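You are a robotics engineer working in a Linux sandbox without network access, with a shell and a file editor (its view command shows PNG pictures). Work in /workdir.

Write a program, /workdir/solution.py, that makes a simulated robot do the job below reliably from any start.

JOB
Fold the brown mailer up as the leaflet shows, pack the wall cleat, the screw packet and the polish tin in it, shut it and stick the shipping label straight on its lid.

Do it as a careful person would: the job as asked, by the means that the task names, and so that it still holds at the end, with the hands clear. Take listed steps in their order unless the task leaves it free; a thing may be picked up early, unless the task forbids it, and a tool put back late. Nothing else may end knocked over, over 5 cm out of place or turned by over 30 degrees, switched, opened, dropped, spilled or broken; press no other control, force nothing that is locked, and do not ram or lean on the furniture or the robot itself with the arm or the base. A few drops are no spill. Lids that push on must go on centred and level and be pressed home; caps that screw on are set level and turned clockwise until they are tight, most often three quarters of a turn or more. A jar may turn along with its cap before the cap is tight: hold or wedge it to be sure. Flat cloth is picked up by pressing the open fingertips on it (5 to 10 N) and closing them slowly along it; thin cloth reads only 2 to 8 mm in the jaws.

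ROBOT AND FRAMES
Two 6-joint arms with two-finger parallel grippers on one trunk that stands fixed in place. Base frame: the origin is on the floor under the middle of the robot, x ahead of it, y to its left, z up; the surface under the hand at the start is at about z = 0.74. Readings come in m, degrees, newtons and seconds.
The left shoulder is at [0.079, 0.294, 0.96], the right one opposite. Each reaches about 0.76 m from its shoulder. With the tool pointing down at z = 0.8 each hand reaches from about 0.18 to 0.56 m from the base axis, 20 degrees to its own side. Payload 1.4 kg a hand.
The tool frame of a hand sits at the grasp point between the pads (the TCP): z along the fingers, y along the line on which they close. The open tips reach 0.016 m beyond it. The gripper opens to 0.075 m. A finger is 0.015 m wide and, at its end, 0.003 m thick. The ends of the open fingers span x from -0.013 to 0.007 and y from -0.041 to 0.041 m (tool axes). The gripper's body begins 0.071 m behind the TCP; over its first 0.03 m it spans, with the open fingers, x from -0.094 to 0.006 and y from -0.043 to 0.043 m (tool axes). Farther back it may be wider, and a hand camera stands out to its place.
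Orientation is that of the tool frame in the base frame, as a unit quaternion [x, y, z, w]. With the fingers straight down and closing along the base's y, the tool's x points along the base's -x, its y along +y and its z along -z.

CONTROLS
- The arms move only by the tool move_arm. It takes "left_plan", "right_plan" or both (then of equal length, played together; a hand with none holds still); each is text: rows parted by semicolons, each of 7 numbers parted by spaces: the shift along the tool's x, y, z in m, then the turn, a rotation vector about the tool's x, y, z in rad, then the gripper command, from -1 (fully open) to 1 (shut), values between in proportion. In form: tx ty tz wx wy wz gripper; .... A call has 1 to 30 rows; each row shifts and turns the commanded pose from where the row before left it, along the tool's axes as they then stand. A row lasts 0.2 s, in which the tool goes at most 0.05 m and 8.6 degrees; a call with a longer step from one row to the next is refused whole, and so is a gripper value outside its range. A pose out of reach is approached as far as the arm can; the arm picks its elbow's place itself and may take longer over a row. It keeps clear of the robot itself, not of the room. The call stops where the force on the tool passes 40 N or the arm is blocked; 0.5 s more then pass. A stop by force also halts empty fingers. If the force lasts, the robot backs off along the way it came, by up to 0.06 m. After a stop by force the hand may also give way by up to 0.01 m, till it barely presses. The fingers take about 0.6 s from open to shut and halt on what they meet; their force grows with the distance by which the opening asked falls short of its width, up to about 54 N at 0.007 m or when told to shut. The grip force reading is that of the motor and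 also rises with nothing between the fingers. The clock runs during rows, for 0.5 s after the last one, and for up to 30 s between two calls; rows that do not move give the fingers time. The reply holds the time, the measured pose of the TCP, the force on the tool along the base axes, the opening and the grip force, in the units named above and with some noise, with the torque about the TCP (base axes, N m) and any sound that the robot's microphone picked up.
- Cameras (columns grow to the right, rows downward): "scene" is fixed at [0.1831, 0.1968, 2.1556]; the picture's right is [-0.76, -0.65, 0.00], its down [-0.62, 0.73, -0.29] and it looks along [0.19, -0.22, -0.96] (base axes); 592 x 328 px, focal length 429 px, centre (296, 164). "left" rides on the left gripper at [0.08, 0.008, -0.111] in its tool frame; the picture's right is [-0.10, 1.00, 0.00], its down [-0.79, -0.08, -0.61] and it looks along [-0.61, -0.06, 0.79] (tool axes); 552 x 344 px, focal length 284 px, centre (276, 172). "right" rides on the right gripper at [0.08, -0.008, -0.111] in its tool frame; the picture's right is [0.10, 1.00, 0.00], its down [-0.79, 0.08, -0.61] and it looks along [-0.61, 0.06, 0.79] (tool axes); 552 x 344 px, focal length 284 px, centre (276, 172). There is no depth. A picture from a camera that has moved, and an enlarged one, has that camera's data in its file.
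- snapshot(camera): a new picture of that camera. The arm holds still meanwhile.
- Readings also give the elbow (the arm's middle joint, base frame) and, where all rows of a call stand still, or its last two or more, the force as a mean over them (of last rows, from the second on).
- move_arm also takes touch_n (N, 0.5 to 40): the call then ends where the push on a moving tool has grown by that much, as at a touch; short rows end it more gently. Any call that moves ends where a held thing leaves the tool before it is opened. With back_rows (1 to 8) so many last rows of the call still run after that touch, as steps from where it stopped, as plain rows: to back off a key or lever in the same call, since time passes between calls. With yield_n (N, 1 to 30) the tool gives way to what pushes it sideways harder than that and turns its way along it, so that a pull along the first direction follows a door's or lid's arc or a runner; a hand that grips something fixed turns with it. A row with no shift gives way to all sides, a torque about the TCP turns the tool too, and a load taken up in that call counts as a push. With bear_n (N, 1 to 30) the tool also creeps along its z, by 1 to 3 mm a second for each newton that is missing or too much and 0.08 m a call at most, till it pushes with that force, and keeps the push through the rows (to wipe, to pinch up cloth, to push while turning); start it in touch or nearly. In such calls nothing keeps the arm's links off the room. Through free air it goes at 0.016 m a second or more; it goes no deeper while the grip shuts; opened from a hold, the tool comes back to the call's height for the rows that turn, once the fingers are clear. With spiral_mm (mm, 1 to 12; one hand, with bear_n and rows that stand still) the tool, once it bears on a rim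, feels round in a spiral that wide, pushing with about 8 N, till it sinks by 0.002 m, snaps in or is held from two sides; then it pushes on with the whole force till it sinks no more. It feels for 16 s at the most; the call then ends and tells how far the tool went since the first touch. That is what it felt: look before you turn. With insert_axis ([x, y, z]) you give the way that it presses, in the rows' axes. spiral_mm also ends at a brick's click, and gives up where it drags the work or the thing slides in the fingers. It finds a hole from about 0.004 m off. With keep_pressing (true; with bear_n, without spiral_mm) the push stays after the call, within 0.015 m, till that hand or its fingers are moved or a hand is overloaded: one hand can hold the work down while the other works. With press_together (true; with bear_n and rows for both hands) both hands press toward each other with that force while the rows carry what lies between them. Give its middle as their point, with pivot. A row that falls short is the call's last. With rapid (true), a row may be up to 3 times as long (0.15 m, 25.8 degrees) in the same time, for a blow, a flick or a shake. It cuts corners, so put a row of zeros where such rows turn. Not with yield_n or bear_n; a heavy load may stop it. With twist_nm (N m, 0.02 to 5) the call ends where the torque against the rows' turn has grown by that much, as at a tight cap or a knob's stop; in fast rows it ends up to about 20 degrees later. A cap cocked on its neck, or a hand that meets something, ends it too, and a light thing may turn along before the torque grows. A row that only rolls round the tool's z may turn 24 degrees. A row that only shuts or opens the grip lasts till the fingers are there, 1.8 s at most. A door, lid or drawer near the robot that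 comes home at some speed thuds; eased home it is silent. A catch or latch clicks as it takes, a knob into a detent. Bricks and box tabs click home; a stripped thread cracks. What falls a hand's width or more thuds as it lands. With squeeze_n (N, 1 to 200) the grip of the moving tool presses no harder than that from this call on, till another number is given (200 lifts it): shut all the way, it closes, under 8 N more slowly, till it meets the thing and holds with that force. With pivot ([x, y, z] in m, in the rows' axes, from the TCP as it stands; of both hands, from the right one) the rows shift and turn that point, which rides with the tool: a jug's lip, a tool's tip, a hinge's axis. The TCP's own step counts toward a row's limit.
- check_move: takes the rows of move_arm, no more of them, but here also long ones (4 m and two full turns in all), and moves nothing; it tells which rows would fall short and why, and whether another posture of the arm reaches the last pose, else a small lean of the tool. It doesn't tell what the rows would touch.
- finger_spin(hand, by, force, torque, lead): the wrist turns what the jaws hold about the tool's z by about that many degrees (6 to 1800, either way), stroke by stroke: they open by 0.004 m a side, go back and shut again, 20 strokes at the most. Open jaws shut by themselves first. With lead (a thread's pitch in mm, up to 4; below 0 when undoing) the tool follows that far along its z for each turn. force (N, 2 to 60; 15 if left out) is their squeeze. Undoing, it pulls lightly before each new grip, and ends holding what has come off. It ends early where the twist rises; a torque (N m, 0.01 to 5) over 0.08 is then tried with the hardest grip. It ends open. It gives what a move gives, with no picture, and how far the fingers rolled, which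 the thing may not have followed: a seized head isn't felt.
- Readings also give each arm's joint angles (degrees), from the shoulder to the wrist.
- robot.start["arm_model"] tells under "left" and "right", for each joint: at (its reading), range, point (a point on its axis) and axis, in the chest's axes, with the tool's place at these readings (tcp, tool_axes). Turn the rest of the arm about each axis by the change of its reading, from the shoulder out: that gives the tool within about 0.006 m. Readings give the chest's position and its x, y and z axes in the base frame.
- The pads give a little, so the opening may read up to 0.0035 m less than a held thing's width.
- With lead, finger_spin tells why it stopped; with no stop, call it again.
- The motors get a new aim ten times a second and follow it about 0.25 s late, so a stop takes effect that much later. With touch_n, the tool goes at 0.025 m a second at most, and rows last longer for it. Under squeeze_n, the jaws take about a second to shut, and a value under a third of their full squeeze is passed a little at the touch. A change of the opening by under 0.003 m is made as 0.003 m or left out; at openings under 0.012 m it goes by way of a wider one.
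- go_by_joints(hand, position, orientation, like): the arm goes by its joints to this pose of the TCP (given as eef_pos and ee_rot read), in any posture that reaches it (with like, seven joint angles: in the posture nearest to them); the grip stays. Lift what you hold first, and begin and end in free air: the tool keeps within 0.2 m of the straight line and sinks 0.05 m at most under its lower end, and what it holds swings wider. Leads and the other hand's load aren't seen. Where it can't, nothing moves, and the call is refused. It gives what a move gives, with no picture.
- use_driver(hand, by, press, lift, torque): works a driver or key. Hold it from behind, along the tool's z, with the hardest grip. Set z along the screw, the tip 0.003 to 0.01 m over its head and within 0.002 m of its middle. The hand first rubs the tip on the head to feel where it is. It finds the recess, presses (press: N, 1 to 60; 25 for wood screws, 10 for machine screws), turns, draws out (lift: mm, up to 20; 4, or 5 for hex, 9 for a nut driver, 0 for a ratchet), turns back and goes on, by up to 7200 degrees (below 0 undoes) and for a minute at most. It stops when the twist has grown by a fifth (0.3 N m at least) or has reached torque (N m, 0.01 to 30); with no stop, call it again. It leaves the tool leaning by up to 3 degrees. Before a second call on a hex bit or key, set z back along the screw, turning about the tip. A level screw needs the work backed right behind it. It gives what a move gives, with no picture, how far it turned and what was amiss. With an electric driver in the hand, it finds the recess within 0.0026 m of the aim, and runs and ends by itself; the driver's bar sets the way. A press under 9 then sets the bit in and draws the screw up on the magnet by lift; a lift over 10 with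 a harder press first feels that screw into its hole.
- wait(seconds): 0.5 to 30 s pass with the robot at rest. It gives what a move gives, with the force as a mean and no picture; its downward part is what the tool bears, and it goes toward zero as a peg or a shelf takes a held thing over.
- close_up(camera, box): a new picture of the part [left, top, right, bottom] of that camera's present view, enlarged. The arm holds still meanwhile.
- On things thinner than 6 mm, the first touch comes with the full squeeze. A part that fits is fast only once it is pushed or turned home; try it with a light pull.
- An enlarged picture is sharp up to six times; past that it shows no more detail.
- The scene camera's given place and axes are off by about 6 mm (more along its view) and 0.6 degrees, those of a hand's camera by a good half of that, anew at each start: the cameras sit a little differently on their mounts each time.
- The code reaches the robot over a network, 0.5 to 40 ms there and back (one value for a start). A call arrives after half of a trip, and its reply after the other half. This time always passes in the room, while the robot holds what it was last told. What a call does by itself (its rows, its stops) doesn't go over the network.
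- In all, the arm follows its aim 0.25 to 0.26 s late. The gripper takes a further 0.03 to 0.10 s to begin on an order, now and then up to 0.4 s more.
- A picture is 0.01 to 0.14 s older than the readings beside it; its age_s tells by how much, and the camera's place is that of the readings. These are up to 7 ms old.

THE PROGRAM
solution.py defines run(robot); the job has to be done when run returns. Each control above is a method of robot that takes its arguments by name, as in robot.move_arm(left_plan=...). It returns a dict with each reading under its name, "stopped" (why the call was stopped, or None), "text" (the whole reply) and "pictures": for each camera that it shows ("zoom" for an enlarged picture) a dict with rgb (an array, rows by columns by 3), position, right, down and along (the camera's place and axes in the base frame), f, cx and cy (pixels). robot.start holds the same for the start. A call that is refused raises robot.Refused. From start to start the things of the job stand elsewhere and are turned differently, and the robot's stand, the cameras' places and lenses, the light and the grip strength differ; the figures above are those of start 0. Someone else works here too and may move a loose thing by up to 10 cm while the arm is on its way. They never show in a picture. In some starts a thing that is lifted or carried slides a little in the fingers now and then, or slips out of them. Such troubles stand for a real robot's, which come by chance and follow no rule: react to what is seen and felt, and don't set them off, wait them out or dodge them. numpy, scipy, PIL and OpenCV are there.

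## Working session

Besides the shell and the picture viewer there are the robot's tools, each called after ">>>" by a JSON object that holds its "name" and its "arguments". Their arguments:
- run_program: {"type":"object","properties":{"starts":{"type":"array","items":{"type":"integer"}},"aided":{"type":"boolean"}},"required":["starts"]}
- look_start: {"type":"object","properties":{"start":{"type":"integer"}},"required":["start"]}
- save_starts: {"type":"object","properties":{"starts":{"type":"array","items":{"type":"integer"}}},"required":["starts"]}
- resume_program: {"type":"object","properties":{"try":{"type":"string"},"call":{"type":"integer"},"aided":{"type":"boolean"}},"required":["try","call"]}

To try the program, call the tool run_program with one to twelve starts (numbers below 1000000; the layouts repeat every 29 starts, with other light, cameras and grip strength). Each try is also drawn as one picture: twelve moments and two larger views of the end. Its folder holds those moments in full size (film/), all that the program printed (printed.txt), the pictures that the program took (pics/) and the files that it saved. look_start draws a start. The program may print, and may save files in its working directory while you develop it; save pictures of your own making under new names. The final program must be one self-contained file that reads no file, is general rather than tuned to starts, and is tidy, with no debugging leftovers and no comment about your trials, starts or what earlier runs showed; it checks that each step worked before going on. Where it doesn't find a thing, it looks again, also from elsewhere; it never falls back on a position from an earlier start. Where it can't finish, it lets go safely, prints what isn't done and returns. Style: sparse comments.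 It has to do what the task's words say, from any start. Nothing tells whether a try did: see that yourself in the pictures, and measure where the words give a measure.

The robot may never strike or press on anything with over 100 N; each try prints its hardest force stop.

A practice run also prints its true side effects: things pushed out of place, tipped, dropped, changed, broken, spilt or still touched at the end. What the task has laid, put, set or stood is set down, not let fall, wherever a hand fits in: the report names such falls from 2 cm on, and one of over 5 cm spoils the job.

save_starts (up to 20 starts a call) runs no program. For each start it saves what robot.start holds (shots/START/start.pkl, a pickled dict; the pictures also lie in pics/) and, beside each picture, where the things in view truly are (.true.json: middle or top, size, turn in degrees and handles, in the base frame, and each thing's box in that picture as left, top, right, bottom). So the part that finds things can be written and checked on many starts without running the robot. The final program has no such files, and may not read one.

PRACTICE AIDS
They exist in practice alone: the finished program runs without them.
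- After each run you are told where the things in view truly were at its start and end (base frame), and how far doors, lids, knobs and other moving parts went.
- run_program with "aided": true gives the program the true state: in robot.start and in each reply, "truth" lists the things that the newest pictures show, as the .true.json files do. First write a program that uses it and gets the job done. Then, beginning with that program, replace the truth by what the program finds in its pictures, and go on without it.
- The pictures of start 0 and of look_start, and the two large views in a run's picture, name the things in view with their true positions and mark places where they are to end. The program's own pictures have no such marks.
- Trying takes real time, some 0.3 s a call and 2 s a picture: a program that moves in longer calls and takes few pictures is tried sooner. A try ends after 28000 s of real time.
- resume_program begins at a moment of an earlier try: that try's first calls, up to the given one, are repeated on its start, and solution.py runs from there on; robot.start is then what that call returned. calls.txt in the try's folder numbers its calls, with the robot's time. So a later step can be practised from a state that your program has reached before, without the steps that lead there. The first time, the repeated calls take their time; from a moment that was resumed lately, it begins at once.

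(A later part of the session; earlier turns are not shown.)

```bash
cd /workdir && cat src/e_rig.py && cat src/b_arm.py && cat src/x_dev.py src/x1.py src/x3.py
```

```text
# ---------------------------------------------------------------- moving

DOWN = axes(-EZ, -EX)


def leaning(yaw, lean):
    """Hand axes with the fingers leaning toward a heading, closing level and across it."""
    return turn(EZ, yaw) @ turn(EY, -lean) @ DOWN


def grip_for(width):
    return float(np.clip(1 - 2 * width / JAW, -1, 1))


class Rig:
    """The robot in calibrated coordinates."""

    def __init__(self, robot):
        self.robot, self.reply = robot, robot.start
        self.arm = {hand: Arm(hand, robot.start) for hand in HANDS}
        self.aim = {hand: self.read(hand) for hand in HANDS}
        self.grip = dict.fromkeys(HANDS, -1.0)
        self.bench, self.laden, self.clicks, self.halted = None, False, 0, set()
        pictures = robot.start['pictures']
        self.gain = {camera: balance(picture['rgb']) for camera, picture in pictures.items()}
        self.scene = View(pictures['scene'])
        for hand in HANDS:
            self.arm[hand].camera = inv(self.read(hand)) @ View(pictures[hand]).given

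    def read(self, hand):
        return pose(Rotation.from_quat(self.reply[hand + '_ee_rot']).as_matrix(), self.reply[hand + '_eef_pos'])

    def where(self, hand):
        return self.arm[hand].to_true(self.read(hand))

    def goal(self, hand):
        return self.arm[hand].to_true(self.aim[hand])

    def force(self, hand):
        return np.array(self.reply.get(hand + '_mean force', self.reply[hand + '_contact_force']))

    def width(self, hand):
        return self.reply[hand + '_grip_width']

    def ease(self, hand, T, mailer=None, jaw=JAW):
        """The least of a hand's room to the things about it (mm) and to its joints' ends."""
        arm = self.arm[hand]
        centres, radii = arm.spheres(T, jaw)
        radii = radii - (np.linalg.norm(centres - T[:3, 3], axis=1) < 0.025 + jaw / 2) * 8 * MM
        trunk = np.maximum(centres[:, 0] - 0.162, centres[:, 2] - 0.862)
        rooms = [(trunk - radii).min(), (centres[:, 2] - radii - TABLE)[2 * len(FINGER):].min()]
        rooms += [thing.clearance(centres, radii) for thing in (mailer, self.bench) if thing]
        return min(min(rooms) / MM, 3 * arm.room(T))

    def move(self, paths, step=0.04, swing=7.5, rest=0, **options):
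        """Plays lists of poses, or of (pose, jaw width), one list for each hand."""
        tracks = {hand: [] for hand in paths}
        last = {hand: self.goal(hand) for hand in paths}
        for k in range(max(map(len, paths.values()))):
            legs, count = {}, 1
            for hand, path in paths.items():
                target = path[min(k, len(path) - 1)]
                if isinstance(target, tuple):
                    target, self.grip[hand] = target[0], grip_for(target[1])
                d = gap(last[hand], target)
                count = max(count, int(np.ceil(max(norm(d[:3]) / step, np.degrees(norm(d[3:])) / swing) - 1e-3)))
                legs[hand] = target
            for hand, target in legs.items():
                tracks[hand] += [(self.arm[hand].to_read(blend(last[hand], target, (i + 1) / count)), self.grip[hand])
                                 for i in range(count)]
                last[hand] = target
        for track in tracks.values():
            track += track[-1:] * rest
        self.play(tracks, **options)

    def play(self, tracks, **options):
        while any(tracks.values()):
            plans, aim = {}, dict(self.aim)
            for hand, track in tracks.items():
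                rows = []
                for target, grip in track[:30]:
                    d = gap(aim[hand], target)
                    d *= min(1, 0.0495 / (norm(d[:3]) + 1e-9), 0.149 / (norm(d[3:]) + 1e-9))
                    rows.append(' '.join(f'{v:.6f}' for v in (*d, grip)))
                    aim[hand] = aim[hand] @ nudge(d)
                plans[hand + '_plan'] = ';'.join(rows)
            try:
                self.reply = self.robot.move_arm(**plans, **options)
            except self.robot.Refused as refusal:
                raise Trouble(f'a move was refused: {refusal}') from None
            self.aim, done, stopped, text = aim, 30, self.reply['stopped'], self.reply['text']
            self.clicks += text.count('click')
            if stopped or 'out of reach' in text:
                self.aim |= {hand: self.read(hand) for hand in tracks}
                self.halted |= set(tracks)
                slipped = re.search(r'row (\d+).*left the tool', stopped or '')
                short = re.search(r'out of reach.*?row (\d+).*short by ([\d.]+) m and ([\d.]+)', text)
                if slipped and not self.laden:
                    done = int(slipped[1])
                elif short and not stopped and float(short[2]) < 0.013 and float(short[3]) < 8:
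                    done = int(short[1])
                else:
                    raise Trouble(stopped or 'a pose was out of reach')
            for track in tracks.values():
                del track[:done]

    def anchor(self):
        """After a stop the commanded pose is known only roughly; a move by the joints sets it anew."""
        for hand in sorted(self.halted):
            T = self.aim[hand]
            try:
                self.reply = self.robot.go_by_joints(hand=hand, position=T[:3, 3].tolist(), like=list(self.reply[hand + '_joint angles']),
                                                     orientation=Rotation.from_matrix(T[:3, :3]).as_quat().tolist())
            except self.robot.Refused:
                continue
            self.halted.remove(hand)

    def go(self, hand, *path, **options):
        self.move({hand: list(path)}, **options)

    def pause(self, seconds):
        self.reply = self.robot.wait(seconds=seconds)

    def look(self, camera, box=None):
        if box is None:
            picture = self.robot.snapshot(camera=camera)['pictures'][camera]
        else:
            picture = self.robot.close_up(camera=camera, box=[int(v) for v in box])['pictures']['zoom']
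        if self.gain[camera] is None:
            self.gain[camera] = balance(picture['rgb'])
        view = View(picture, self.gain[camera])
        if camera == 'scene':
            view.T = self.scene.T
        else:
            arm = self.arm[camera]
            view.read = view.given @ inv(arm.camera)
            view.hand = arm.to_true(view.read)
            view.T = view.hand @ arm.camera @ arm.mount
        return view

    def zoom(self, points, margin=0.02):
        """An enlarged picture of the scene camera that holds these points."""
        pixels = self.scene.project(points)
        pad = margin * self.scene.f / norm(np.mean(points, 0) - self.scene.T[:3, 3])
        size = self.scene.size
        half = size / 2 * np.clip(((np.ptp(pixels, axis=0) + 2 * pad) / size).max(), 1 / 6, 1)
        middle = np.clip((pixels.min(0) + pixels.max(0)) / 2, half, size - half)
        return self.look('scene', np.r_[middle - half, middle + half])


def parked(hand):
    return tool(turn(EZ, SIDE[hand] * 5) @ DOWN, (0.27, SIDE[hand] * 0.32, 0.96))


def apart(rig, left, right):
    """The room between the two arms at these poses (mm)."""
    (a, r), (b, s) = rig.arm['left'].spheres(left, 0), rig.arm['right'].spheres(right, 0.01)
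    return (np.linalg.norm(a[:, None] - b, axis=2) - r[:, None] - s).min() / MM


def settle(rig, hand, T, jaw, tolerance=2 * MM, extra=(0, 0, 0)):
    """Brings the fingertips to T; returns the shift that makes up for the joints' sag."""
    extra = vec(*extra)
    for _ in range(3):
        rig.go(hand, (shifted(T, extra), jaw), step=0.015, rest=1)
        short = apply(T, TIP) - apply(rig.where(hand), TIP)
        if norm(short) < tolerance:
            break
        extra += 0.8 * short
    return extra


def bear_down(rig, poses, extra, force):
    """Sets hands down at poses on a surface and lowers their shifts until each one bears on it."""
    rig.move({hand: [shifted(T, extra[hand])] for hand, T in poses.items()}, step=0.006)
    for _ in range(5):
        rig.move({hand: [shifted(rig.arm[hand].pushing(T, -EZ * force, CORNER), extra[hand])] for hand, T in poses.items()},
                 step=0.005, rest=2)
        light = [hand for hand in poses if rig.force(hand)[2] < force + 1.5]
        if not light:
            break
        for hand in light:
            extra[hand] = extra[hand] - EZ * 1.5 * MM


def travel(rig, hand, target, mailer=None, jaw=None):
    """Goes to a pose by the roomiest of a few ways, turning as the joints would."""
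    arm, start = rig.arm[hand], rig.goal(hand)
    a, b, shift = arm.inverse(start)[0], arm.inverse(target)[0], target[:3, 3] - start[:3, 3]
    shares = np.linspace(0, 1, 3 + int(max(norm(shift) / 0.03, np.degrees(np.abs(b - a)).max() / 6.5)))[1:]
    line = [pose(arm.forward(a + t * (b - a))[:3, :3], start[:3, 3] + t * shift) for t in shares[:-1]]
    best = (-np.inf, None)
    for z, (x, y) in itertools.product((0, 0.05), ((0, 0), (0, 0.05), (-0.05, 0.1), (-0.08, 0), (0.05, 0))):
        way = [shifted(T, np.sin(np.pi * t) * vec(x, arm.side * y, z)) for T, t in zip(line, shares)]
        least = min(rig.ease(hand, T, mailer) for T in way)
        if least > best[0] + 3:
            best = (least, way)
        if least > 30:
            break
    dbg_travel(hand, best[0])
    rig.go(hand, *[T if jaw is None else (T, jaw) for T in best[1] + [target]], rest=1)


def free_hands(rig, mailer):
    """Opens the fingers a little, backs them out of whatever they were at and brings the hands home."""
    rig.laden = False
    for hand in HANDS:
        for way in (-rig.where(hand)[:3, 2] * 0.06, EZ * 0.06, EZ * 0.1):
            T = rig.where(hand)
            if norm(T[:3, 3] - parked(hand)[:3, 3]) < 0.02:
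                break
            try:
                rig.go(hand, (T, min(rig.width(hand) + 0.014, JAW)), rest=2, squeeze_n=200)
                rig.go(hand, shifted(T, way), step=0.012)
                travel(rig, hand, parked(hand), mailer, JAW)
            except Trouble:
                continue


def observe(rig, mailer, *free):
    """Looks where the mailer lies now and how the named panels stand."""
    def fit(guess):
        view = rig.zoom(np.vstack([rim_points(guess), rim_points(guess.folded(dict.fromkeys(free[:1], 0)))]))
        seen, share = refit([view], guess, free)
        for name in free:
            angle = fold_angle(view, seen, name, seen.angles[name] + np.arange(-100, 41, 5))
            if abs(angle - seen.angles[name]) > 20:
                seen, share = max((seen, share), refit([view], seen.folded({name: angle}), free), key=lambda found: found[1])
        return seen, share

    seen, share = fit(mailer)
    if share < 0.45:
        guess, _ = find_mailer(rig.look('scene'), mailer, range(-60, 61, 3))
        seen, share = max((seen, share), fit(guess), key=lambda found: found[1])
    dbg_seen(rig, seen, share, free)
    if share < 0.17:
        raise Trouble('the mailer does not look as it should')
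    return seen

# ---------------------------------------------------------------- arms

TIP = vec(0, 0, 16) * MM
CORNER = vec(5, 0, 16) * MM  # where leaning fingertips touch
JAW = 0.075
MOVING = [0, 1, 3, 4, 5, 6]


FINGER = np.array([(x, y, z) for z in np.linspace(16, -55, 9) for y in (0, 2.5 + (16 - z) / 4)
                   for x in np.linspace(np.interp(-z, (-16, 35, 55), (-6, -58, -94)), 6, 4)]) * MM
PALM = np.array([(x, y, z) for x in np.linspace(-94, 6, 5) for y in np.linspace(-45, 45, 4) for z in (-64, -95)]
                + [(x, y, z) for x in (35, 65, 95) for y in (-21, 21) for z in (-96, -126)]) * MM


def tool(R, at, point=TIP):
    """The hand's pose with axes R that puts its given point at a place."""
    return pose(R, np.asarray(at, float) - R @ point)


class Arm:
    """Closed-form kinematics of one arm, with the offsets of its joint readings."""

    def __init__(self, hand, start):
        model = start['arm_model'][hand]
        points = np.array(model['point'])[MOVING] + start['chest position']
        self.hand, self.side = hand, SIDE[hand]
        self.limits = np.radians(np.array(model['range'])[MOVING])
        self.base = vec(points[0, 0], points[0, 1], points[1, 2])
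        self.offset = np.zeros(6)
        self.shift = np.zeros(3)
        self.mount = np.eye(4)

    SHOULDER, UPPER, FORE, WRIST = 0.02, 0.264, vec(0.245, 0.06), 0.074
    HAND = vec(0.044, 0, 0.1663)
    STIFFNESS = vec(200, 250, 200, 16, 16, 9)
    HOME = np.radians((0, 20, 88, 72, 90, 0))

    def chain(self, q):
        """Tool pose and the places of shoulder, elbow, wrist pitch and wrist yaw."""
        R1 = rot(EZ * (-self.side * q[0]))
        shoulder = self.base + R1[:, 0] * self.SHOULDER
        elbow = shoulder + R1 @ vec(np.sin(q[1]), 0, np.cos(q[1])) * self.UPPER
        R3 = R1 @ rot(EY * (q[1] + q[2] - np.pi / 2))
        pitch = elbow + R3 @ vec(self.FORE[0], 0, self.FORE[1])
        R4 = R3 @ rot(EY * q[3])
        wrist = pitch + R4[:, 0] * self.WRIST
        R = R4 @ rot(EZ * (self.side * (q[4] - np.pi / 2))) @ rot(EX * (-self.side * q[5])) @ np.c_[-EZ, EY, EX]
        return pose(R, wrist + R @ self.HAND), (shoulder, elbow, pitch, wrist), R4

    def forward(self, q):
        return self.chain(q)[0]

    def inverse(self, T):
        """Joint angles for a pose, and how far inside their ranges they are (degrees)."""
        R = T[:3, :3]
        w = T[:3, 3] - R @ self.HAND - self.base
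        yaw = np.arctan2(w[1], w[0])
        R = rot(-EZ * yaw) @ R
        pitch = np.pi / 2 + np.arctan2(-R[0, 2], -R[2, 2])
        swing = np.arcsin(np.clip(R[1, 2], -1, 1))
        rest = rot(-EZ * swing) @ rot(-EY * pitch) @ R
        roll = np.arctan2(rest[2, 1], rest[1, 1])
        x = np.hypot(w[0], w[1]) - self.SHOULDER - self.WRIST * np.cos(pitch)
        z = w[2] + self.WRIST * np.sin(pitch)
        fore, reach = norm(self.FORE), np.hypot(x, z)
        c = (reach ** 2 - self.UPPER ** 2 - fore ** 2) / (2 * self.UPPER * fore)
        bend = np.arccos(np.clip(c, -1, 1))
        q1 = np.arctan2(x, z) - np.arctan2(fore * np.sin(bend), self.UPPER + fore * np.cos(bend))
        q2 = bend + np.arctan2(self.FORE[1], self.FORE[0])
        q = vec(-self.side * yaw, q1, q2, pitch - q1 - q2 + np.pi / 2,
                np.pi / 2 + self.side * swing, -self.side * roll)
        room = np.minimum(q - self.offset - self.limits[:, 0], self.limits[:, 1] - q + self.offset).min()
        return q, float(np.degrees(min(room, 0.6 * (bend - 0.15) - max(c - 1, 0))))

    def adjust(self, offset, shift, mount):
        """Takes over a calibration; in the home posture the wrist's offsets turn the hand without shifting it."""
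        bent = self.forward(self.HOME + offset * (0, 0, 0, 1, 1, 1))
        self.offset, self.shift, self.mount = offset.copy(), shift + (self.forward(self.HOME) - bent)[:3, 3], nudge(mount)

    def to_true(self, T):
        return shifted(self.forward(self.inverse(T)[0] + self.offset), self.shift)

    def to_read(self, T):
        return self.forward(self.inverse(shifted(T, -self.shift))[0] - self.offset)

    def room(self, T):
        return self.inverse(T)[1]

    def pushing(self, T, force, point=TIP):
        """The pose to ask of the soft joints so that the hand, standing at T, pushes with a force."""
        q = self.inverse(T)[0]
        here = apply(self.forward(q), point)
        torque = [(apply(self.forward(q + d), point) - here) @ force / 1e-5 for d in np.eye(6) * 1e-5]
        return self.forward(q + torque / self.STIFFNESS)

    def spheres(self, T, jaw):
        """Centres and radii that stand for the hand, the wrist and the forearm."""
        _, (_, elbow, pitch, wrist), R = self.chain(self.inverse(T)[0])
        hand = np.vstack([(FINGER + EY * jaw / 2) * (1, s, 1) for s in (-1, 1)] + [PALM])
        links = np.vstack([np.linspace(elbow, pitch, 7), np.linspace(pitch, wrist + T[:3, 2] * 0.05, 5),
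                           wrist + R[:, 2] * 0.04, wrist + R[:, 2] * 0.075])
        return np.vstack([apply(T, hand), links]), np.r_[np.zeros(len(hand)), np.full(len(links), 0.035)]

# ---- dev harness
import pickle, base64, traceback, builtins
np.set_printoptions(precision=1, suppress=True, linewidth=200)
LOGF = None; ROBOT = None
def print(*a, **k):
    builtins.print(*a, **k, **({'file': LOGF, 'flush': True} if LOGF else {}))
class Counter:
    def __init__(s, robot, n=0):
        global ROBOT, LOGF
        s._r = robot; s.n = n; s.start = robot.start; s.Refused = robot.Refused; s.truth = {}; s.views = []; ROBOT = s; LOGF = open('log.txt', 'w')
    def __getattr__(s, name):
        f = getattr(s._r, name)
        def g(**kw):
            s.n += 1
            r = f(**kw)
            for t in r.get('truth', []) or []:
                s.truth[t['name']] = t; t['call'] = s.n
            for l in r.get('text', '').split('\n'):
                if any(w in l for w in ('click', 'thud', 'heard', 'crack')): print('  [%d] HEARD %s' % (s.n, l))
            if r.get('stopped'): print('  [%d] STOPPED %s' % (s.n, r['stopped']))
            return r
        return g
def plain(v):
    if isinstance(v, (Mailer, Stations, Bench)): return ('OBJ', type(v).__name__, vars(v))
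    return v
def unplain(v):
    return mk(globals()[v[1]], v[2]) if isinstance(v, tuple) and len(v) == 3 and isinstance(v[0], str) and v[0] == 'OBJ' else v
def save(name, rig, **more):
    r = rig.robot
    st = dict(aim=rig.aim, grip=rig.grip, reply={k: v for k, v in rig.reply.items() if k not in ('pictures', 'arm_model')}, arm={h: vars(a) for h, a in rig.arm.items()},
              scene={k: v for k, v in vars(rig.scene).items() if k in ('camera', 'f', 'centre', 'given', 'T', 'size')})
    st['extra'] = {k: plain(v) for k, v in vars(rig).items() if k not in ('robot', 'aim', 'grip', 'reply', 'arm', 'scene')}
    pickle.dump((r.n, st, {k: plain(v) for k, v in more.items()}), open('ck_%s.pkl' % name, 'wb'))
    print('CK', name, r.n, 't', rig.reply['time_s'])
def restore(robot):
    n, st, more = pickle.loads(base64.b64decode(STATE))
    rig = mk(Rig, dict(aim=st['aim'], grip=st['grip'], reply=st['reply'], arm={h: mk(Arm, a) for h, a in st['arm'].items()}, scene=mk(View, st['scene']), **{k: unplain(v) for k, v in st['extra'].items()}))
    rig.robot = Counter(robot, n) if robot else None
    for a in rig.arm.values(): vars(a).setdefault('shift', EZ * vars(a).get('lift', 0))
    for k, v in dict(laden=False, clicks=0, halted=set()).items(): vars(rig).setdefault(k, v)
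    return rig, {k: unplain(v) for k, v in more.items()}
def mk(c, d):
    o = c.__new__(c); vars(o).update(d); return o
SHORT = lambda n: n.replace('brown mailer ', '').replace('left ', 'L').replace('right ', 'R').replace(' wall', '').replace('wall ', '').replace('lid wing', 'wing').replace(' flap', '').replace('back ear', 'be').replace('front ear', 'fe')
def fresh(k=1): return {n: t for n, t in ROBOT.truth.items() if t['call'] > ROBOT.n - k}
def truth_line(T):
    m = T.get('brown mailer')
    return '%s %s' % (m and '(%.0f %.0f %.0f %s)' % (m['centre'][0] * 1000, m['centre'][1] * 1000, m['yaw'], m['tilt']), ' '.join('%s=%.0f' % (SHORT(k), t['now']) for k, t in sorted(T.items()) if 'now' in t and abs(t['now']) > 2))
def tipat(rig, m, h, point=TIP):
    return apply(inv(m.place), apply(rig.where(h), point)) * 1000
def short(v):
    if isinstance(v, (float, np.floating)): return '%.2f' % v if abs(v) < 2 else '%.1f' % v
    if isinstance(v, tuple): return ' '.join(map(short, v))
    return str(v)
def dbg_note(*a): print('[%d]' % ROBOT.n, *map(short, a))
def dbg_travel(hand, room):
    if room < 20: dbg_note('tight travel', hand, room)
def dbg_seen(rig, m, share, free):
    dbg_note('seen', m.place[:2, 3] * 1000, heading(m.place), share, *['%s=%.0f' % (SHORT(k), m.angles[k]) for k in free], '|', truth_line(fresh()))
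def dbg_item(rig, name, place, fit):
    t = fresh(2).get(name)
    dbg_note(' ', name[-6:], fit, place is not None and (place[:2, 3] * 1000, round(heading(place))), '|', t and (vec(*t['centre']) * 1000, t['yaw']))
CAMS = ()
def dbg_label(rig, tag, frame):
    for c in CAMS: rig.look(c)
    t = fresh(len(CAMS)).get('shipping label')
    dbg_note(tag, apply(inv(frame), apply(rig.where('right'), TIP)) * 1000, rig.force('right'), rig.width('right') * 1000, t and (vec(*t['centre']) * 1000, t['yaw'], t['tilt']))
SHOW = None
def dbg(tag, side, cam=None):
    rig, h = side.rig, side.hand
    look = CAMS and (SHOW is None or tag.split()[0] in SHOW)
    if look:
        for c in CAMS: rig.look(h if c == 'hand' else c)
    dbg_note(' ', tag, h[0], tipat(rig, side.mailer, h) * (side.s, 1, 1), rig.force(h), 'w%.1f' % (rig.width(h) * 1000), truth_line(fresh(len(CAMS))) if look else '')
def dbl(tag, side, other, extra=None):
    rig = side.rig
    for c in CAMS: rig.look('right' if c == 'hand' else c)
    dbg_note(' ', tag, tipat(rig, side.mailer, 'right'), tipat(rig, side.mailer, 'left'), *[side.mailer.place[:3, :3].T @ extra[h] * 1000 for h in HANDS[::-1] if extra], truth_line(fresh(len(CAMS))) if CAMS else '')
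def dev_run(robot, last=99):
    if 'STATE' in globals():
        rig, st = restore(robot); first = st.pop('k'); job = mk(Job, dict(st, rig=rig))
    else:
        job, first = Job(Counter(robot)), 0
    for k, step in list(enumerate(STEPS))[first:last]:
        try: step(job)
        except Exception as e:
            print(traceback.format_exc()[-900:])
            builtins.print('FAILED', step.__name__, ROBOT.n, repr(e)[:200])
            for c in ('scene', 'left', 'right'): job.rig.look(c)
            print(truth_line(fresh(3)))
            return
        save(str(k + 1), job.rig, k=k + 1, **{n: v for n, v in vars(job).items() if n != 'rig'})
    builtins.print('DONE', ROBOT.n)
LOG=[]
_play=Rig.play
def _logged(self,tracks,**o):
    try: _play(self,tracks,**o)
    finally:
        LOG.append((self.robot.n,{h:self.aim[h].copy() for h in HANDS},{k:v for k,v in self.reply.items() if k not in('pictures','arm_model','truth')},o))
        pickle.dump(LOG,open('log.pkl','wb'))
Rig.play=_logged
def run(robot):
    dev_run(robot)
def run(robot):
    global CAMS
    job = Job(Counter(robot)); rig = job.rig
    try:
        job.look_round()
        save('1', rig, k=1, **{n: v for n, v in vars(job).items() if n != 'rig'})
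        label = locate_label(rig, job.mailer)
        pinch, take, lay, spot, place = plan_label(rig, label, job.stations.shutting)
        dbg_note('plan', pinch.roll, pinch.lean, take, lay, heading(spot), place[:2, 3] * 1000, heading(place))
        CAMS = ('right',)
        take_label(rig, label, pinch, take)
        dbg_label(rig, 'taken', label)
        aim = aim_label(rig, pinch, lay, place @ spot)
        builtins.print('RESULT', take, aim is not None, pinch.depth)
    except Exception as e:
        print(traceback.format_exc()[-900:])
        builtins.print('FAILED', ROBOT.n, repr(e)[:200])
```

```bash
cd /workdir && cat src/f_calib.py src/d_xlabel.py && cat tools/lib.py | head -80; ls runs | tail -15
```

```text
# ---------------------------------------------------------------- getting one's bearings

def on_feeder(rig, spot, mailer):
    """Fits the label to the right hand's view of a spot; also the share of its edges that fit."""
    arm = rig.arm['right']
    yaw = np.degrees(np.arctan2(*(spot - arm.base)[1::-1]))
    poses = [tool(leaning(yaw + more, lean), spot, apply(arm.camera, (0, -0.07, 0.27)))
             for lean in (0, 10, -10, 20, 30) for more in (0, 30)]
    travel(rig, 'right', max(poses, key=lambda T: min(rig.ease('right', T, mailer), 40)), mailer)
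    rig.pause(0.5)
    view, sd = rig.look('right'), vec(0.015, 0.015, 0.002, 0.008, 0.008, 0.15)
    label, share = max((fit_label([view], pose(turn(EZ, yaw), spot), sd, (20, 12, 6, 3, 2)) for yaw in range(-130, -49, 16)),
                       key=lambda fit: fit[1])
    dbg_note('label', share, spot * 1000, label[:3, 3] * 1000, heading(label), label[:2, 2] * 1000, fresh().get('shipping label', {}).get('centre'))
    return pose(turn(EZ, heading(label)), view.on_level(view.project(label[:3, 3]), FEEDER_TOP)), share


def locate_label(rig, mailer):
    """Looks closely where the label was last seen, then where other views suggest that it is."""
    def spots():
        if rig.bench.label is not None:
            yield rig.bench.label[:3, 3]
        for aside in (vec(0, 0, 0), vec(0, 0.19, 0), vec(0.06, -0.06, 0)):
            for camera in ('scene', 'right'):
                travel(rig, 'right', shifted(parked('right'), aside), mailer, JAW)
                yield find_label(rig.look(camera), rig.bench)[:3, 3]

    for spot in spots():
        label, share = on_feeder(rig, spot, mailer)
        if 0.3 < share < 0.8 or share >= 0.8 and norm(label[:3, 3] - spot) > 0.02:
            label, share = on_feeder(rig, label[:3, 3], mailer)
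        if share > 0.7:
            rig.bench.label = label
            return label
    raise Trouble('the label is not to be seen')


def survey(rig):
    """Finds the blank; returns it with the scene camera's pose relative to it, and that pose's information."""
    for aside in (vec(0, 0, 0), vec(-0.05, 0.03, 0)):
        rig.move({hand: [shifted(parked(hand), aside * (1, SIDE[hand], 1))] for hand in HANDS}, rest=1)
        view = rig.look('scene')
        mailer, score = find_mailer(view, Mailer(on_table(0.45, 0, 0)), range(-180, 180, 3))
        close = rig.zoom(rim_points(mailer))
        close.T = fit_flat([view], mailer, (5, 3, 2))[0]
        T, info, count = fit_flat([close], mailer, (6, 3, 2, 2))
        dbg_note('survey', score, count)
        if score > 0.4 and count > 150:
            return mailer, inv(mailer.place) @ T, info
    raise Trouble('the flat mailer is not to be seen')


def weigh(info, play):
    """Whitening matrix for a pose measured with this information and some play."""
    covariance = np.linalg.inv(info + np.eye(6) * 1e-3) + np.diag(np.square(play))
    return np.linalg.cholesky(np.linalg.inv(covariance)).T


def sight_poses(hand, centre):
    s = SIDE[hand]
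    for x, y, z, yaw, out, lean in ((0.00, 0.12, 0.15, 0, 0, 0), (0.00, 0.13, 0.07, -60, 0, -20),
                                    (0.06, 0.04, 0.10, -90, 25, 0), (-0.03, 0.02, 0.08, -40, 10, 25),
                                    (0.04, -0.03, 0.12, -45, 40, 0), (0.12, 0.10, 0.08, -10, 30, -20),
                                    (0.02, 0.10, 0.09, 35, 10, 0), (0.00, 0.06, 0.17, -20, 15, 10)):
        R = turn(EZ, s * yaw) @ turn(EY, -out) @ turn(EX, s * lean) @ DOWN
        yield tool(R, (centre[0] + x, centre[1] + s * y, TABLE + z))


def sightings(rig, hand, mailer):
    """Looks at the blank from several postures: joint readings with the camera's pose, and where the fingertips show."""
    arm, shots, views = rig.arm[hand], [], []
    centre = np.clip(mailer.at(0, 60)[:2] - (0.05, 0), (0.33, -0.12), (0.38, 0.06))
    for target in sight_poses(hand, centre):
        if rig.ease(hand, target) < 20:
            continue
        rig.go(hand, target, rest=2)
        view = rig.look(hand)
        T, info, count = fit_flat([view], mailer, (30, 20, 12, 6, 3, 2))
        views.append(view)
        dbg_note('sight', hand, count)
        if count > 50:
            shots.append((arm.inverse(view.read)[0], inv(mailer.place) @ T, weigh(info, [1.2 * MM] * 3 + [0.005] * 3)))
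    rig.go(hand, parked(hand))
    return shots, fingertips(views)


def calibrate(rig):
    """Fits joint offsets and camera mounts to pictures of the flat blank; returns it and whether all agrees."""
    mailer, scene, scene_info = survey(rig)
    shots, tips = zip(*[sightings(rig, hand, mailer) for hand in HANDS])
    scene_weight = weigh(scene_info, [0.2 * MM] * 3 + [0.0002] * 3)
    each_arm = [0.006] * 3 + [0.04] * 3 + [0.002, 0.003, 0.0015] + [0.0035, 0.0035, 0.006] + [0.005] * 3
    spread = np.r_[each_arm, each_arm, [0.006, 0.006, 0.01] + [0.007] * 3, [0.05] * 3]

    def take(x):
        for arm, part in zip(rig.arm.values(), (x[:15], x[15:30])):
            arm.adjust(part[:6], part[6:9], part[9:])
        rig.scene.T = rig.scene.given @ nudge(x[30:36])
        return mailer.place @ nudge(vec(x[36], x[37], 0, 0, 0, x[38]))

    def misfit(x):
        place = take(x)
        r = [x / spread, scene_weight @ gap(place @ scene, rig.scene.T)]
        for arm, taken, spots in zip(rig.arm.values(), shots, tips):
            for q, seen, weight in taken:
                camera = shifted(arm.forward(q + arm.offset), arm.shift) @ arm.camera @ arm.mount
                r.append(weight @ gap(place @ seen, camera))
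            d = apply(inv(arm.camera @ arm.mount), vec((5.5, -38.3, 15.5), (5.5, 38.3, 15.5)) * MM)
            r.append(((d[:, :2] / d[:, 2:] - spots) / 0.001).ravel())
        return np.concatenate(r)

    fit = least_squares(misfit, np.zeros(len(spread)), x_scale=spread, loss='soft_l1', f_scale=2)
    place = take(fit.x)
    mailer = observe(rig, Mailer(place))
    dbg_note('calib', [len(s) for s in shots], np.sqrt(np.mean(fit.fun ** 2)).round(2), np.degrees(fit.x[:6]), np.degrees(fit.x[15:21]), fit.x[6:9] * 1000, fit.x[21:24] * 1000, fit.x[30:36] * 1000)
    return mailer, min(map(len, shots)) >= 4 and np.mean(fit.fun ** 2) < 2 and norm(gap(place, mailer.place)[:3]) < 4 * MM


LABEL = vec(92, 100) * MM
FEEDER = vec((-60, -31), (60, -31), (60, 91), (-60, 91)) * MM
FEEDER_TOP = TABLE + 0.075


def rectangle(size):
    return vec((-1, -1), (1, -1), (1, 1), (-1, 1)) * size / 2


def unprinted(view, at):
    """The picture's brightness with fine print at this place wiped out."""
    width = 2 * int(4 * MM * view.f / norm(at - view.T[:3, 3])) + 3
    return cv2.morphologyEx(view.light, cv2.MORPH_CLOSE, np.ones((width, width), np.uint8))


def find_label(view, bench):
    """Best match for a white, printed label on a dark feeder on the mat: its pose, with y into the feeder."""
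    step, half = 3 * MM, 46
    low = vec(bench.front, bench.right) - half * step
    pixels = view.project(grid(low, vec(bench.back, (bench.left + bench.right) / 2) + half * step, step, FEEDER_TOP))
    light = np.log(view.sample(view.light, pixels, 60) + 10).astype(np.float32)
    white = cv2.morphologyEx(light, cv2.MORPH_CLOSE, np.ones((5, 5), np.uint8))
    green = view.sample(view.green, pixels, 0) > 0.06
    grey = ~green & (view.sample(view.warm, pixels, 1) < 0.09)

    def mean(image, shape):
        return cv2.matchTemplate(np.float32(image), shape / shape.sum(), cv2.TM_CCORR)

    best = (-np.inf, None)
    for yaw in range(-134, -45, 4):
        label, body, both, around = (stencil(outlines, yaw, step, half) for outlines in (
            [rectangle(LABEL - 0.006)], [FEEDER * 0.95], [rectangle(LABEL + 0.008)], [FEEDER * 1.25]))
        rest = body * (1 - both)
        match = ((mean(white, label) - mean(white, rest)) * np.minimum(mean(white - light, label) / 0.08, 1)
                 * mean(grey, label) * mean(grey, rest) ** 2 * mean(green, around * (1 - body) * (1 - both)))
        _, score, _, spot = cv2.minMaxLoc(match)
        if score > best[0]:
            best = (score, pose(turn(EZ, yaw), (*(low + (vec(*spot) + half) * step), FEEDER_TOP)))
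    return best[1]


def fit_label(views, start, sd, spans=(8, 4, 2, 1.5)):
    """Fits a flat label's pose to its edges (spans in mm); also the share of the edges that fit."""
    corners = flat(rectangle(LABEL))
    points = np.concatenate([np.linspace(a, b, 22)[1:-1] for a, b in zip(corners, np.roll(corners, -1, 0))])
    out = np.repeat([-EY, EX, EY, -EX], 20, 0)
    images = [unprinted(view, start[:3, 3]) for view in views]
    x = np.zeros(6)
    for span in spans:
        T, found = start @ nudge(x * sd), []
        for view, image in zip(views, images):
            s = np.arange(-span - 1, span + 1.01, 0.25)
            line = view.sample(image, view.project(apply(T, points[:, None] + s[:, None] * MM * out[:, None])))
            drop = np.nan_to_num(line[:, :-8] - line[:, 8:]).clip(0)
            peak = (drop * (drop > 0.7 * drop.max(1)[:, None])) ** 2
            offset = peak @ s[4:-4] / (peak.sum(1) + 1e-9)
            ok = drop.max(1) > 0.1 * np.nan_to_num(line).max(1) + 1
            found.append((view, view.rays(view.project(apply(T, points + offset[:, None] * MM * out)))[ok], ok))

        def misfit(x):
            back, r = inv(start @ nudge(x * sd)), []
            for view, rays, ok in found:
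                eye, d = apply(back, view.T[:3, 3]), rays @ back[:3, :3].T
                r.append(((eye - d * eye[2] / d[:, 2:] - points[ok]) * out[ok]).sum(1) / MM)
            return np.concatenate(r)

        x = least_squares(lambda x: np.r_[misfit(x) / (0.2 * span), x], x, loss='cauchy').x
    return start @ nudge(x * sd), (np.abs(misfit(x)) < 1.2).sum() / len(points) / len(views)


class Bench:
    """The free part of the table, up to the leaflet's foot, and the label on its feeder."""

    def __init__(self, views):
        step, low = 5 * MM, vec(0.1, -0.95)
        ground = grid(low, (1.15, 0.75), step, TABLE)
        mat, paper = np.zeros(ground.shape[:2], bool), np.ones(ground.shape[:2], bool)
        for view in views:
            pixels = view.project(ground)
            mat |= view.sample(view.green, pixels, 0) > 0.07
            paper &= (view.sample(view.light, pixels, 0) > 1.35 * MAT.mean()) & (view.sample(view.warm, pixels, 1) < 0.08)
        mat = cv2.morphologyEx(np.uint8(mat), cv2.MORPH_OPEN, np.ones((3, 3), np.uint8))
        x, y = ground[..., 0], ground[..., 1]
        mat &= np.abs(y - (y * mat).sum() / (mat.sum() + 1)) < 0.65
        xs, ys = x[0, mat.sum(0) > 15], y[mat.sum(1) > 15, 0]
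        if len(xs) < 50 or len(ys) < 50:
            raise Trouble('the table is not to be seen')
        self.front, self.right, self.left = xs[0], ys[0], ys[-1]
        paper &= (x > self.front + 0.35) & (x < xs[-1]) & (y > self.right + 0.02) & (y < self.left - 0.02)
        count, parts, stats, _ = cv2.connectedComponentsWithStats(np.uint8(paper))
        self.back = x[parts == 1 + stats[1:, cv2.CC_STAT_AREA].argmax()].min() if count > 1 else xs[-1]
        self.label, self.items = None, {}

    def holds(self, place):
        return self.front - 0.02 < place[0, 3] < self.back + 0.2 and self.right < place[1, 3] < self.left + 0.02

    def clearance(self, centres, radii):
        """The least room between spheres and the feeder, the leaflet and what stands on either side of the table."""
        x, y, z = centres.T
        rooms = [self.back + 0.35 * (z - TABLE) - x, y - self.right + 0.025,
                 np.max([self.left + 0.05 - y, self.front - 0.02 - x, z - np.where(x > 0.55, 1.0, 0.89)], 0)]
        if self.label is not None:
            p = apply(inv(self.label), centres)
            rooms.append(np.hypot(distance_to(FEEDER, p[:, :2]), p[:, 2].clip(0)))
        return (np.min(rooms, 0) - radii).min()
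import glob,pickle,json,sys,os
sys.path.insert(0,'/workdir/tools')
for _f in sorted(glob.glob('/workdir/src/[a-w]_*.py'))+['/workdir/src/x_dev.py']:
    exec(compile(open(_f).read(),_f,'exec'))
from mont import mont
def shot(n): return pickle.load(open('/workdir/shots/%d/start.pkl'%n,'rb'))
def truth(n): return {t['name']:t for t in json.load(open(sorted(glob.glob('/workdir/shots/%d/pics/*scene*.true.json'%n))[0]))['things']}
def loadck(f):
    global STATE
    STATE=base64.b64encode(open(f,'rb').read()); return restore(None)
def loadpic(f):
    j=json.load(open(f.replace('.png','.json'))); j['rgb']=cv2.imread(f)[...,::-1].copy(); return j

# ---- offline collision model
def _seg(a,b,n): return np.linspace(np.array(a,float),np.array(b,float),n)
def _finger():
    P=[]
    for z in list(np.arange(16,-20,-4.0))+list(np.arange(-20,-65,-7.0)):
        xm=np.interp(-z,[-16,-8,0,12,24,35,42,49,54,64],[-6,-12,-22,-34,-46,-58,-68,-82,-94,-94]); t=np.interp(-z,[-16,55],[2.5,20])
        for x in np.linspace(xm,6,max(2,int((6-xm)/10)+1)):
            P+= [(x,0,z),(x,t,z)]
    return np.array(P)
FING=_finger()
BODY=np.array([(x,y,z) for x in np.linspace(-94,6,8) for y in np.linspace(-45,45,7) for z in (-64,-80,-95)]
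  +[(-44+30*cosd(a),30*sind(a),z) for a in range(0,360,30) for z in (-105,-125,-145)]
  +[(80+a,b,-111+c) for a in (-15,15) for b in (-21,0,21) for c in (-15,15)]+[(x,y,-111) for x in range(-10,80,12) for y in (-6,6)],float)
def hand_pts(T,w,fingers=True):
    F=[FING*(1,s,1)+(0,s*w*500,0) for s in (-1,1)]
    if fingers=='only': return apply(T,np.vstack(F)*MM)
    if not fingers: F=[f[f[:,2]<-20] for f in F]
    return apply(T,np.vstack(F+[BODY])*MM)
def arm_balls(arm,T):
    q,_=arm.inverse(arm.to_read(T)); _,(s,e,p,w),R4=arm.chain(q)
    C=np.vstack([_seg(e,p,7),_seg(p,w,3),w+R4[:,2]*0.04,w+R4[:,2]*0.075,w-R4[:,2]*0.02]); return C,np.r_[[0.035]*7,[0.038]*3,0.033,0.033,0.03]
def poly_dist(o,p):
    a,b=o,np.roll(o,-1,0); d=b-a
    t=np.clip(((p[:,None]-a)*d).sum(-1)/(d*d).sum(-1),0,1)
    return np.linalg.norm(p[:,None]-a-t[...,None]*d,axis=-1).min(1)*~inside(o,p)
def panel_gaps(m,P,r=0,names=None):
    fr=m.frames(); out={}
    for n in names or NAMES:
        q=apply(inv(fr[n]),P); out[n]=float((np.hypot(poly_dist(PANELS[n][3],q[:,:2]),q[:,2]-CARD/2)-CARD/2-r).min())*1000
    return out
def body_gap(P,r=0): return float((np.maximum(P[:,0]-0.162,P[:,2]-0.862)-r).min())*1000
def report(arm,T,w,m=None,skip=(),fingers=True):
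    H=hand_pts(T,w,fingers); C,r=arm_balls(arm,T)
    o=dict(room=arm.room(arm.to_read(T)),table=min((hand_pts(T,w,False)[:,2]-TABLE).min(),(C[:,2]-r-TABLE).min())*1000,body=min(body_gap(H),body_gap(C[5:],r[5:])))
    if m is not None:
        names=[n for n in NAMES if n not in skip]
        g=panel_gaps(m,H,names=names or ["floor"]); g2=panel_gaps(m,C,r,names=names or ["floor"]); g={k:min(g[k],g2[k]) for k in g}
        k=min(g,key=g.get); o[k]=g[k]
    return o
def fmt(o): return ' '.join('%s=%.0f'%kv for kv in o.items())
def arms_gap(arms,Ts,ws):
    S=[]
    for h in HANDS:
        H=hand_pts(Ts[h],ws[h]); C,r=arm_balls(arms[h],Ts[h]); S.append((np.vstack([H,C]),np.r_[np.zeros(len(H)),r]))
    from scipy.spatial.distance import cdist
    return float((cdist(S[0][0],S[1][0])-S[0][1][:,None]-S[1][1]).min())*1000
def draw(m,hands,eye,at,arms=None,f=700,size=(460,360),label=''):
    """hands: list of (hand,T,w); eye, at in mailer mm"""
    eye,at=m.at(*eye),m.at(*at); z=unit(at-eye); x=unit(np.cross(z,EZ if abs(z[2])<0.99 else m.way(0,1))); C=inv(pose(np.c_[x,np.cross(z,x),z],eye))
    im=np.full((size[1],size[0],3),(90,120,80),np.uint8); zb=np.full(im.shape[:2],0.0)
    U,V=np.meshgrid((np.arange(size[0])-size[0]/2)/f,(np.arange(size[1])-size[1]/2)/f)
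    def face(P,col):
        q=apply(C,P); n=np.cross(q[1]-q[0],q[2]-q[0])
        for k in range(3,len(q)):
            if norm(n)<1e-9: n=np.cross(q[1]-q[0],q[k]-q[0])
        if norm(n)<1e-12 or q[:,2].min()<0.02: return
        n=unit(n); px=np.round((q[:,:2]/q[:,2:]*f+np.array(size)/2)*16).astype(np.int32)
        mk=np.zeros(im.shape[:2],np.uint8); cv2.fillPoly(mk,[px],1,shift=4); cv2.polylines(mk,[px],True,2,shift=4)
        iz=(n[0]*U+n[1]*V+n[2])/(n@q[0]+1e-12); iz=np.clip(iz,1/q[:,2].max(),1/q[:,2].min()); ok=(mk>0)&(iz>zb-1e-4); zb[ok]=iz[ok]
        im[ok]=np.array(col)*(0.6+0.4*abs(n@unit((0.3,-0.5,-0.8)))); im[ok&(mk==2)]=np.array(col)*0.45
    def prism(T,A,B,col):
        A,B=apply(T,np.array(A,float)),apply(T,np.array(B,float)); face(A,col); face(B,col)
        for i in range(len(A)): face(np.array([A[i-1],A[i],B[i]]),col); face(np.array([A[i-1],B[i],B[i-1]]),col)
    def box(T,lo,hi,col): prism(T,*[[vec(x,y,z)*MM for x,y in ((lo[0],lo[1]),(hi[0],lo[1]),(hi[0],hi[1]),(lo[0],hi[1]))] for z in (lo[2],hi[2])],col)
    for n,T in m.frames().items():
        o=PANELS[n][3]
        for zz,col in ((0,(110,150,200)),(CARD,(130,190,235))): face(apply(T,np.c_[o,np.full(len(o),zz)]),col)
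083_start28
083_start3
083_start4
083_start6
083_start9
084_start12
084_start14
084_start18
084_start19
084_start20
084_start22
084_start23
084_start25
084_start28
084_start9
```

```bash
cd /workdir && for s in 12 14 9 25 18; do echo "== $s"; cut -c1-260 runs/084_start$s/log.txt; done; ls runs/084_start12/pics
```

```text
== 12
[5] survey 0.88 403
[7] sight left 199
[9] sight left 84
[11] sight left 121
[13] sight left 214
[15] sight left 204
[17] sight left 165
[19] sight left 147
[21] sight left 207
[24] sight right 198
[26] sight right 123
[28] sight right 146
[30] sight right 189
[32] sight right 187
[34] sight right 164
[36] sight right 124
[38] sight right 213
[40] seen [357.2 -49.8] -81.9 0.88 | (356 -50 -82 0) 
[40] calib [8, 8] 0.76 [0.1 0.  0.1 2.5 1.3 1.9] [ 0.2 -0.1  0.2 -0.5  1.6 -3.3] [-0.   3.   0.4] [ 0.4 -4.  -0.6] [ 0.7  5.1  2.2 12.3  2.8  3.1]
[45] label 1.00 [ 353. -369.  815.] [ 349.9 -386.6  816. ] -80.5 [1.7 9.6] [0.352, -0.382, 0.815]
CK 1 46 t 53.0
[49] label 1.00 [ 350.3 -386.8  815. ] [ 349.6 -387.4  815.9] -80.5 [ 2.2 12.6] [0.352, -0.382, 0.815]
[49] plan 90 -20 65 45 0.00 [378.   0.] -90.0
[55] ready [-15.9 -31.1  -1.1] [ 3.5  1.2 -1.3] 58.0 [ 352. -382.  815.] -80.0 0
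[59] pinched [-18.4 -23.4  16.1] [ 2.4 -0.5 -0.2] 0.00 [ 352. -382.  815.] -80.0 0
[62] taken [-17.7  22.9 129.6] [ 1.3 -1.  -2.3] 0.00 [ 352. -382.  815.] -80.0 0
[65] in hand 0.04 [-0.1 16.5  0.1] [-0.1 -0.3  1.8]
[66] in hand 0.00 [0. 0. 0.] [0. 0. 0.]
== 14
[5] survey 0.89 435
[7] sight left 189
[9] sight left 162
[11] sight left 209
[13] sight left 31
[15] sight left 195
[17] sight left 164
[19] sight left 135
[21] sight left 205
[24] sight right 181
[26] sight right 122
[28] sight right 178
[30] sight right 199
[32] sight right 178
[34] sight right 159
[36] sight right 152
[38] sight right 213
[40] seen [339.2  50.8] -116.0 0.96 | (339 52 -116 0) 
[40] calib [7, 8] 0.70 [-0.1  0.   0.3  5.4  0.6  1.6] [-0.3  0.1  0.1  3.9 -0.7 -2.8] [-0.4  0.6  0.3] [0.4 0.  0.1] [ 1.  -2.3  5.  -7.4  5.6 -3.1]
[45] label 0.99 [ 246. -396.  815.] [ 244.8 -391.7  815. ] -107.9 [ 7.5 17. ] [0.248, -0.387, 0.815]
CK 1 46 t 54.2
[49] label 0.99 [ 244.8 -391.7  815. ] [ 244.8 -391.3  815. ] -107.7 [ 8.  16.4] [0.248, -0.387, 0.815]
[49] plan 90 -20 75 45 0.00 [378.   0.] -90.0
t recent call last):
  File "solution.py", line 2368, in run
    take_label(rig, label, pinch, take)
    ~~~~~~~~~~^^^^^^^^^^^^^^^^^^^^^^^^^
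  File "solution.py", line 1970, in take_label
    extra = settle(rig, 'right', first, jaw, 1.5 * MM, extra)
  File "solution.py", line 893, in settle
    rig.go(hand, (shifted(T, extra), jaw), step=0.015, rest=1)
    ~~~~~~^^^^^^^^^^^^^^^^^^^^^^^^^^^^^^^^^^^^^^^^^^^^^^^^^^^^
  File "solution.py", line 847, in go
    self.move({hand: list(path)}, **options)
    ~~~~~~~~~^^^^^^^^^^^^^^^^^^^^^^^^^^^^^^^
  File "solution.py", line 802, in move
    self.play(tracks, **options)
    ~~~~~~~~~^^^^^^^^^^^^^^^^^^^
  File "solution.py", line 2353, in _logged
    try: _play(self,tracks,**o)
         ~~~~~^^^^^^^^^^^^^^^^^
  File "solution.py", line 831, in play
    raise Trouble(stopped or 'a pose was out of reach')
<run_path>.Trouble: a pose was out of reach

== 9
[5] survey 0.84 362
[7] sight left 208
[9] sight left 91
[11] sight left 147
[13] sight left 201
[15] sight left 202
[17] sight left 169
[19] sight left 139
[21] sight left 213
[24] sight right 211
[26] sight right 89
[28] sight right 137
[30] sight right 216
[32] sight right 197
[34] sight right 175
[36] sight right 154
[38] sight right 195
[40] seen [384.6 -12.1] -97.0 0.77 | (383 -11 -97 0) 
[40] calib [8, 8] 0.65 [ 0.2 -0.   0.   1.5  1.8 -1.5] [ 0.  -0.1  0.1 -0.5  2.1 -2.5] [ 0.4  1.8 -0.3] [ 0.  -2.   0.5] [  3.2   2.6   1.1   5.3 -16.3   2. ]
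[45] label 0.99 [ 338. -393.  815.] [ 327.8 -397.6  817.7] -72.7 [ 1.2 -1. ] [0.331, -0.395, 0.815]
CK 1 46 t 54.2
[49] label 0.99 [ 328.9 -397.3  815. ] [ 327.6 -396.6  818.6] -72.5 [-0.6  0.6] [0.331, -0.395, 0.815]
[49] plan 90 -20 70 45 0.00 [378.   0.] -90.0
[54] ready [-15.5 -24.5  -1.7] [-1.   0.6 -0.8] 75.1 [ 331. -395.  815.] -73.0 0
[58] pinched [-15.1 -21.5  18.3] [2.6 0.3 0. ] 0.30 [ 341. -391.  831.] -73.0 0
[61] taken [-16.2  30.8 131. ] [ 0.3 -0.6 -2. ] 0.30 [ 367. -381.  912.] -72.0 72
[66] in hand 0.80 [ -8.7 -17.1   5.4] [-1.5  0.6  1. ]
== 25
[5] survey 0.89 376
[7] sight left 193
[9] sight left 123
[11] sight left 149
[13] sight left 187
[15] sight left 188
[17] sight left 157
[19] sight left 127
[21] sight left 201
[24] sight right 209
[26] sight right 137
[28] sight right 150
[30] sight right 192
[32] sight right 180
[34] sight right 169
[36] sight right 152
[38] sight right 212
[40] seen [319.1 -38.1] -90.3 0.82 | (318 -39 -90 0) 
[40] calib [8, 8] 0.82 [ 0.5  0.   0.2  2.3  3.6 -2.2] [ 0.3 -0.1  0.1 -0.9  2.5  3.1] [-0.6  6.7  0.3] [ 0.6 -3.8 -0.3] [ 3.5  3.9  9.4 -1.1  1.8  0.9]
[45] label 1.00 [ 263. -399.  815.] [ 277.6 -390.5  816.4] -101.5 [-0.6  5.5] [0.281, -0.387, 0.815]
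CK 1 46 t 54.0
[49] label 1.00 [ 278.2 -390.6  815. ] [ 277.9 -390.1  816.1] -101.5 [1.1 4.4] [0.281, -0.387, 0.815]
[49] plan 90 0 70 45 0.00 [378.   0.] -90.0
[54] ready [ -0.1 -24.9  -2.5] [-2.6  0.7 -0.3] 75.0 [ 281. -387.  815.] -102.0 0
[58] pinched [ -0.3 -16.7  19.2] [ 2.3 -1.4  0.1] 0.10 [ 291. -389.  837.] -102.0 21
[61] taken [  0.5  29.6 129.8] [ 0.6  0.9 -1.7] 0.10 [ 313. -393.  921.] -102.0 73
[66] in hand 0.42 [-3.   3.5 -0.7] [-3.  -3.  -0.4]
[67] in hand 0.00 [0. 0. 0.] [0. 0. 0.]
== 18
[5] survey 0.88 384
[7] sight left 234
[9] sight left 183
[11] sight left 181
[13] sight left 195
[15] sight left 190
[17] sight left 193
[19] sight left 142
[21] sight left 226
[24] sight right 196
[26] sight right 92
[28] sight right 152
[30] sight right 217
[32] sight right 194
[34] sight right 168
[36] sight right 159
[38] sight right 228
[40] seen [325.9 -32.4] -113.3 0.84 | (325 -31 -113 0) 
[40] calib [8, 8] 0.69 [-0.1  0.2  0.1 -1.7  1.  -0.4] [ 0.  -0.1  0.1  2.6  1.7 -1.6] [ 0.4  1.4 -0.3] [-0.2 -2.2  0.7] [-1.4  2.9  6.1  1.9 -1.7  1.4]
[45] label 1.00 [ 401. -389.  815.] [ 397.6 -395.7  816.4] -70.6 [0.5 2.2] [0.4, -0.392, 0.815]
CK 1 46 t 53.1
[49] label 1.00 [ 398.2 -395.8  815. ] [ 397.6 -396.2  816.5] -70.7 [0.8 2.5] [0.4, -0.392, 0.815]
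[49] plan 90 -20 55 45 0.00 [378.   0.] -90.0
[53] ready [-16.5 -42.5  -1. ] [0.4 1.1 2.3] 41.0 [ 400. -392.  815.] -70.0 0
[57] pinched [-16.8 -26.4  15.5] [1.2 1.5 1. ] 0.20 [ 407. -391.  829.] -71.0 0
[60] taken [-16.1  10.8 123.6] [ 0.6 -0.6 -1.5] 0.20 [ 424. -386.  908.] -70.0 59
[65] in hand 0.90 [ 1.3  0.1 -4.2] [-0.8 -0.2 -0.4]
000_left.json
000_left.png
000_right.json
000_right.png
000_scene.json
000_scene.png
002_scene.json
002_scene.png
004_scene.json
004_scene.png
005_zoom.json
005_zoom.png
007_left.json
007_left.png
010_left.json
010_left.png
012_left.json
012_left.png
014_left.json
014_left.png
017_left.json
017_left.png
019_left.json
019_left.png
022_left.json
022_left.png
024_left.json
024_left.png
028_right.json
028_right.png
030_right.json
030_right.png
032_right.json
032_right.png
035_right.json
035_right.png
037_right.json
037_right.png
040_right.json
040_right.png
042_right.json
042_right.png
045_right.json
045_right.png
047_zoom.json
047_zoom.png
049_scene.json
049_scene.png
052_right.json
052_right.png
057_right.json
057_right.png
064_right.json
064_right.png
069_right.json
069_right.png
073_right.json
073_right.png
077_zoom.json
077_zoom.png
078_left.json
078_left.png
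```

```bash
cd /workdir && ls runs/084_start9/pics | grep -v json | tail -8; ls runs/084_start25/pics | grep -v json | tail -8; cat tools/mont.py; python3 - <<'E'
import sys,glob; sys.path.insert(0,'tools')
from mont import mont
import cv2,numpy as np
rows=[]
for s in (12,9,25):
    f=[p for p in sorted(glob.glob(f'runs/084_start{s}/pics/*_right.png')) if int(p.split('/')[-1][:3])>55]
    rows.append(np.hstack([cv2.imread(p) for p in f[:4]]))
cv2.imwrite('/tmp/a.png',np.vstack(rows))
E
```

```text
047_zoom.png
049_scene.png
052_right.png
057_right.png
063_right.png
068_right.png
072_right.png
078_zoom.png
049_scene.png
052_right.png
057_right.png
063_right.png
068_right.png
072_right.png
078_zoom.png
079_left.png
import sys,cv2,numpy as np
def mont(files,cols,out,scale=1,labels=None):
    ims=[cv2.imread(f) if isinstance(f,str) else f for f in files]
    ims=[cv2.resize(i,None,fx=scale,fy=scale,interpolation=cv2.INTER_CUBIC if scale>1 else cv2.INTER_AREA) for i in ims]
    h=max(i.shape[0] for i in ims); w=max(i.shape[1] for i in ims)
    rows=(len(ims)+cols-1)//cols
    M=np.zeros((rows*h,cols*w,3),np.uint8)
    for k,i in enumerate(ims):
        r,c=divmod(k,cols)
        M[r*h:r*h+i.shape[0],c*w:c*w+i.shape[1]]=i
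        lab=labels[k] if labels else (files[k].replace('/pics','').replace('.png','')[-24:] if isinstance(files[k],str) else str(k))
        cv2.putText(M,lab,(c*w+3,r*h+12),cv2.FONT_HERSHEY_SIMPLEX,0.4,(0,255,255),1)
    cv2.imwrite(out,M)
if __name__=='__main__':
    mont(sys.argv[4:],int(sys.argv[2]),sys.argv[1],float(sys.argv[3]))
```

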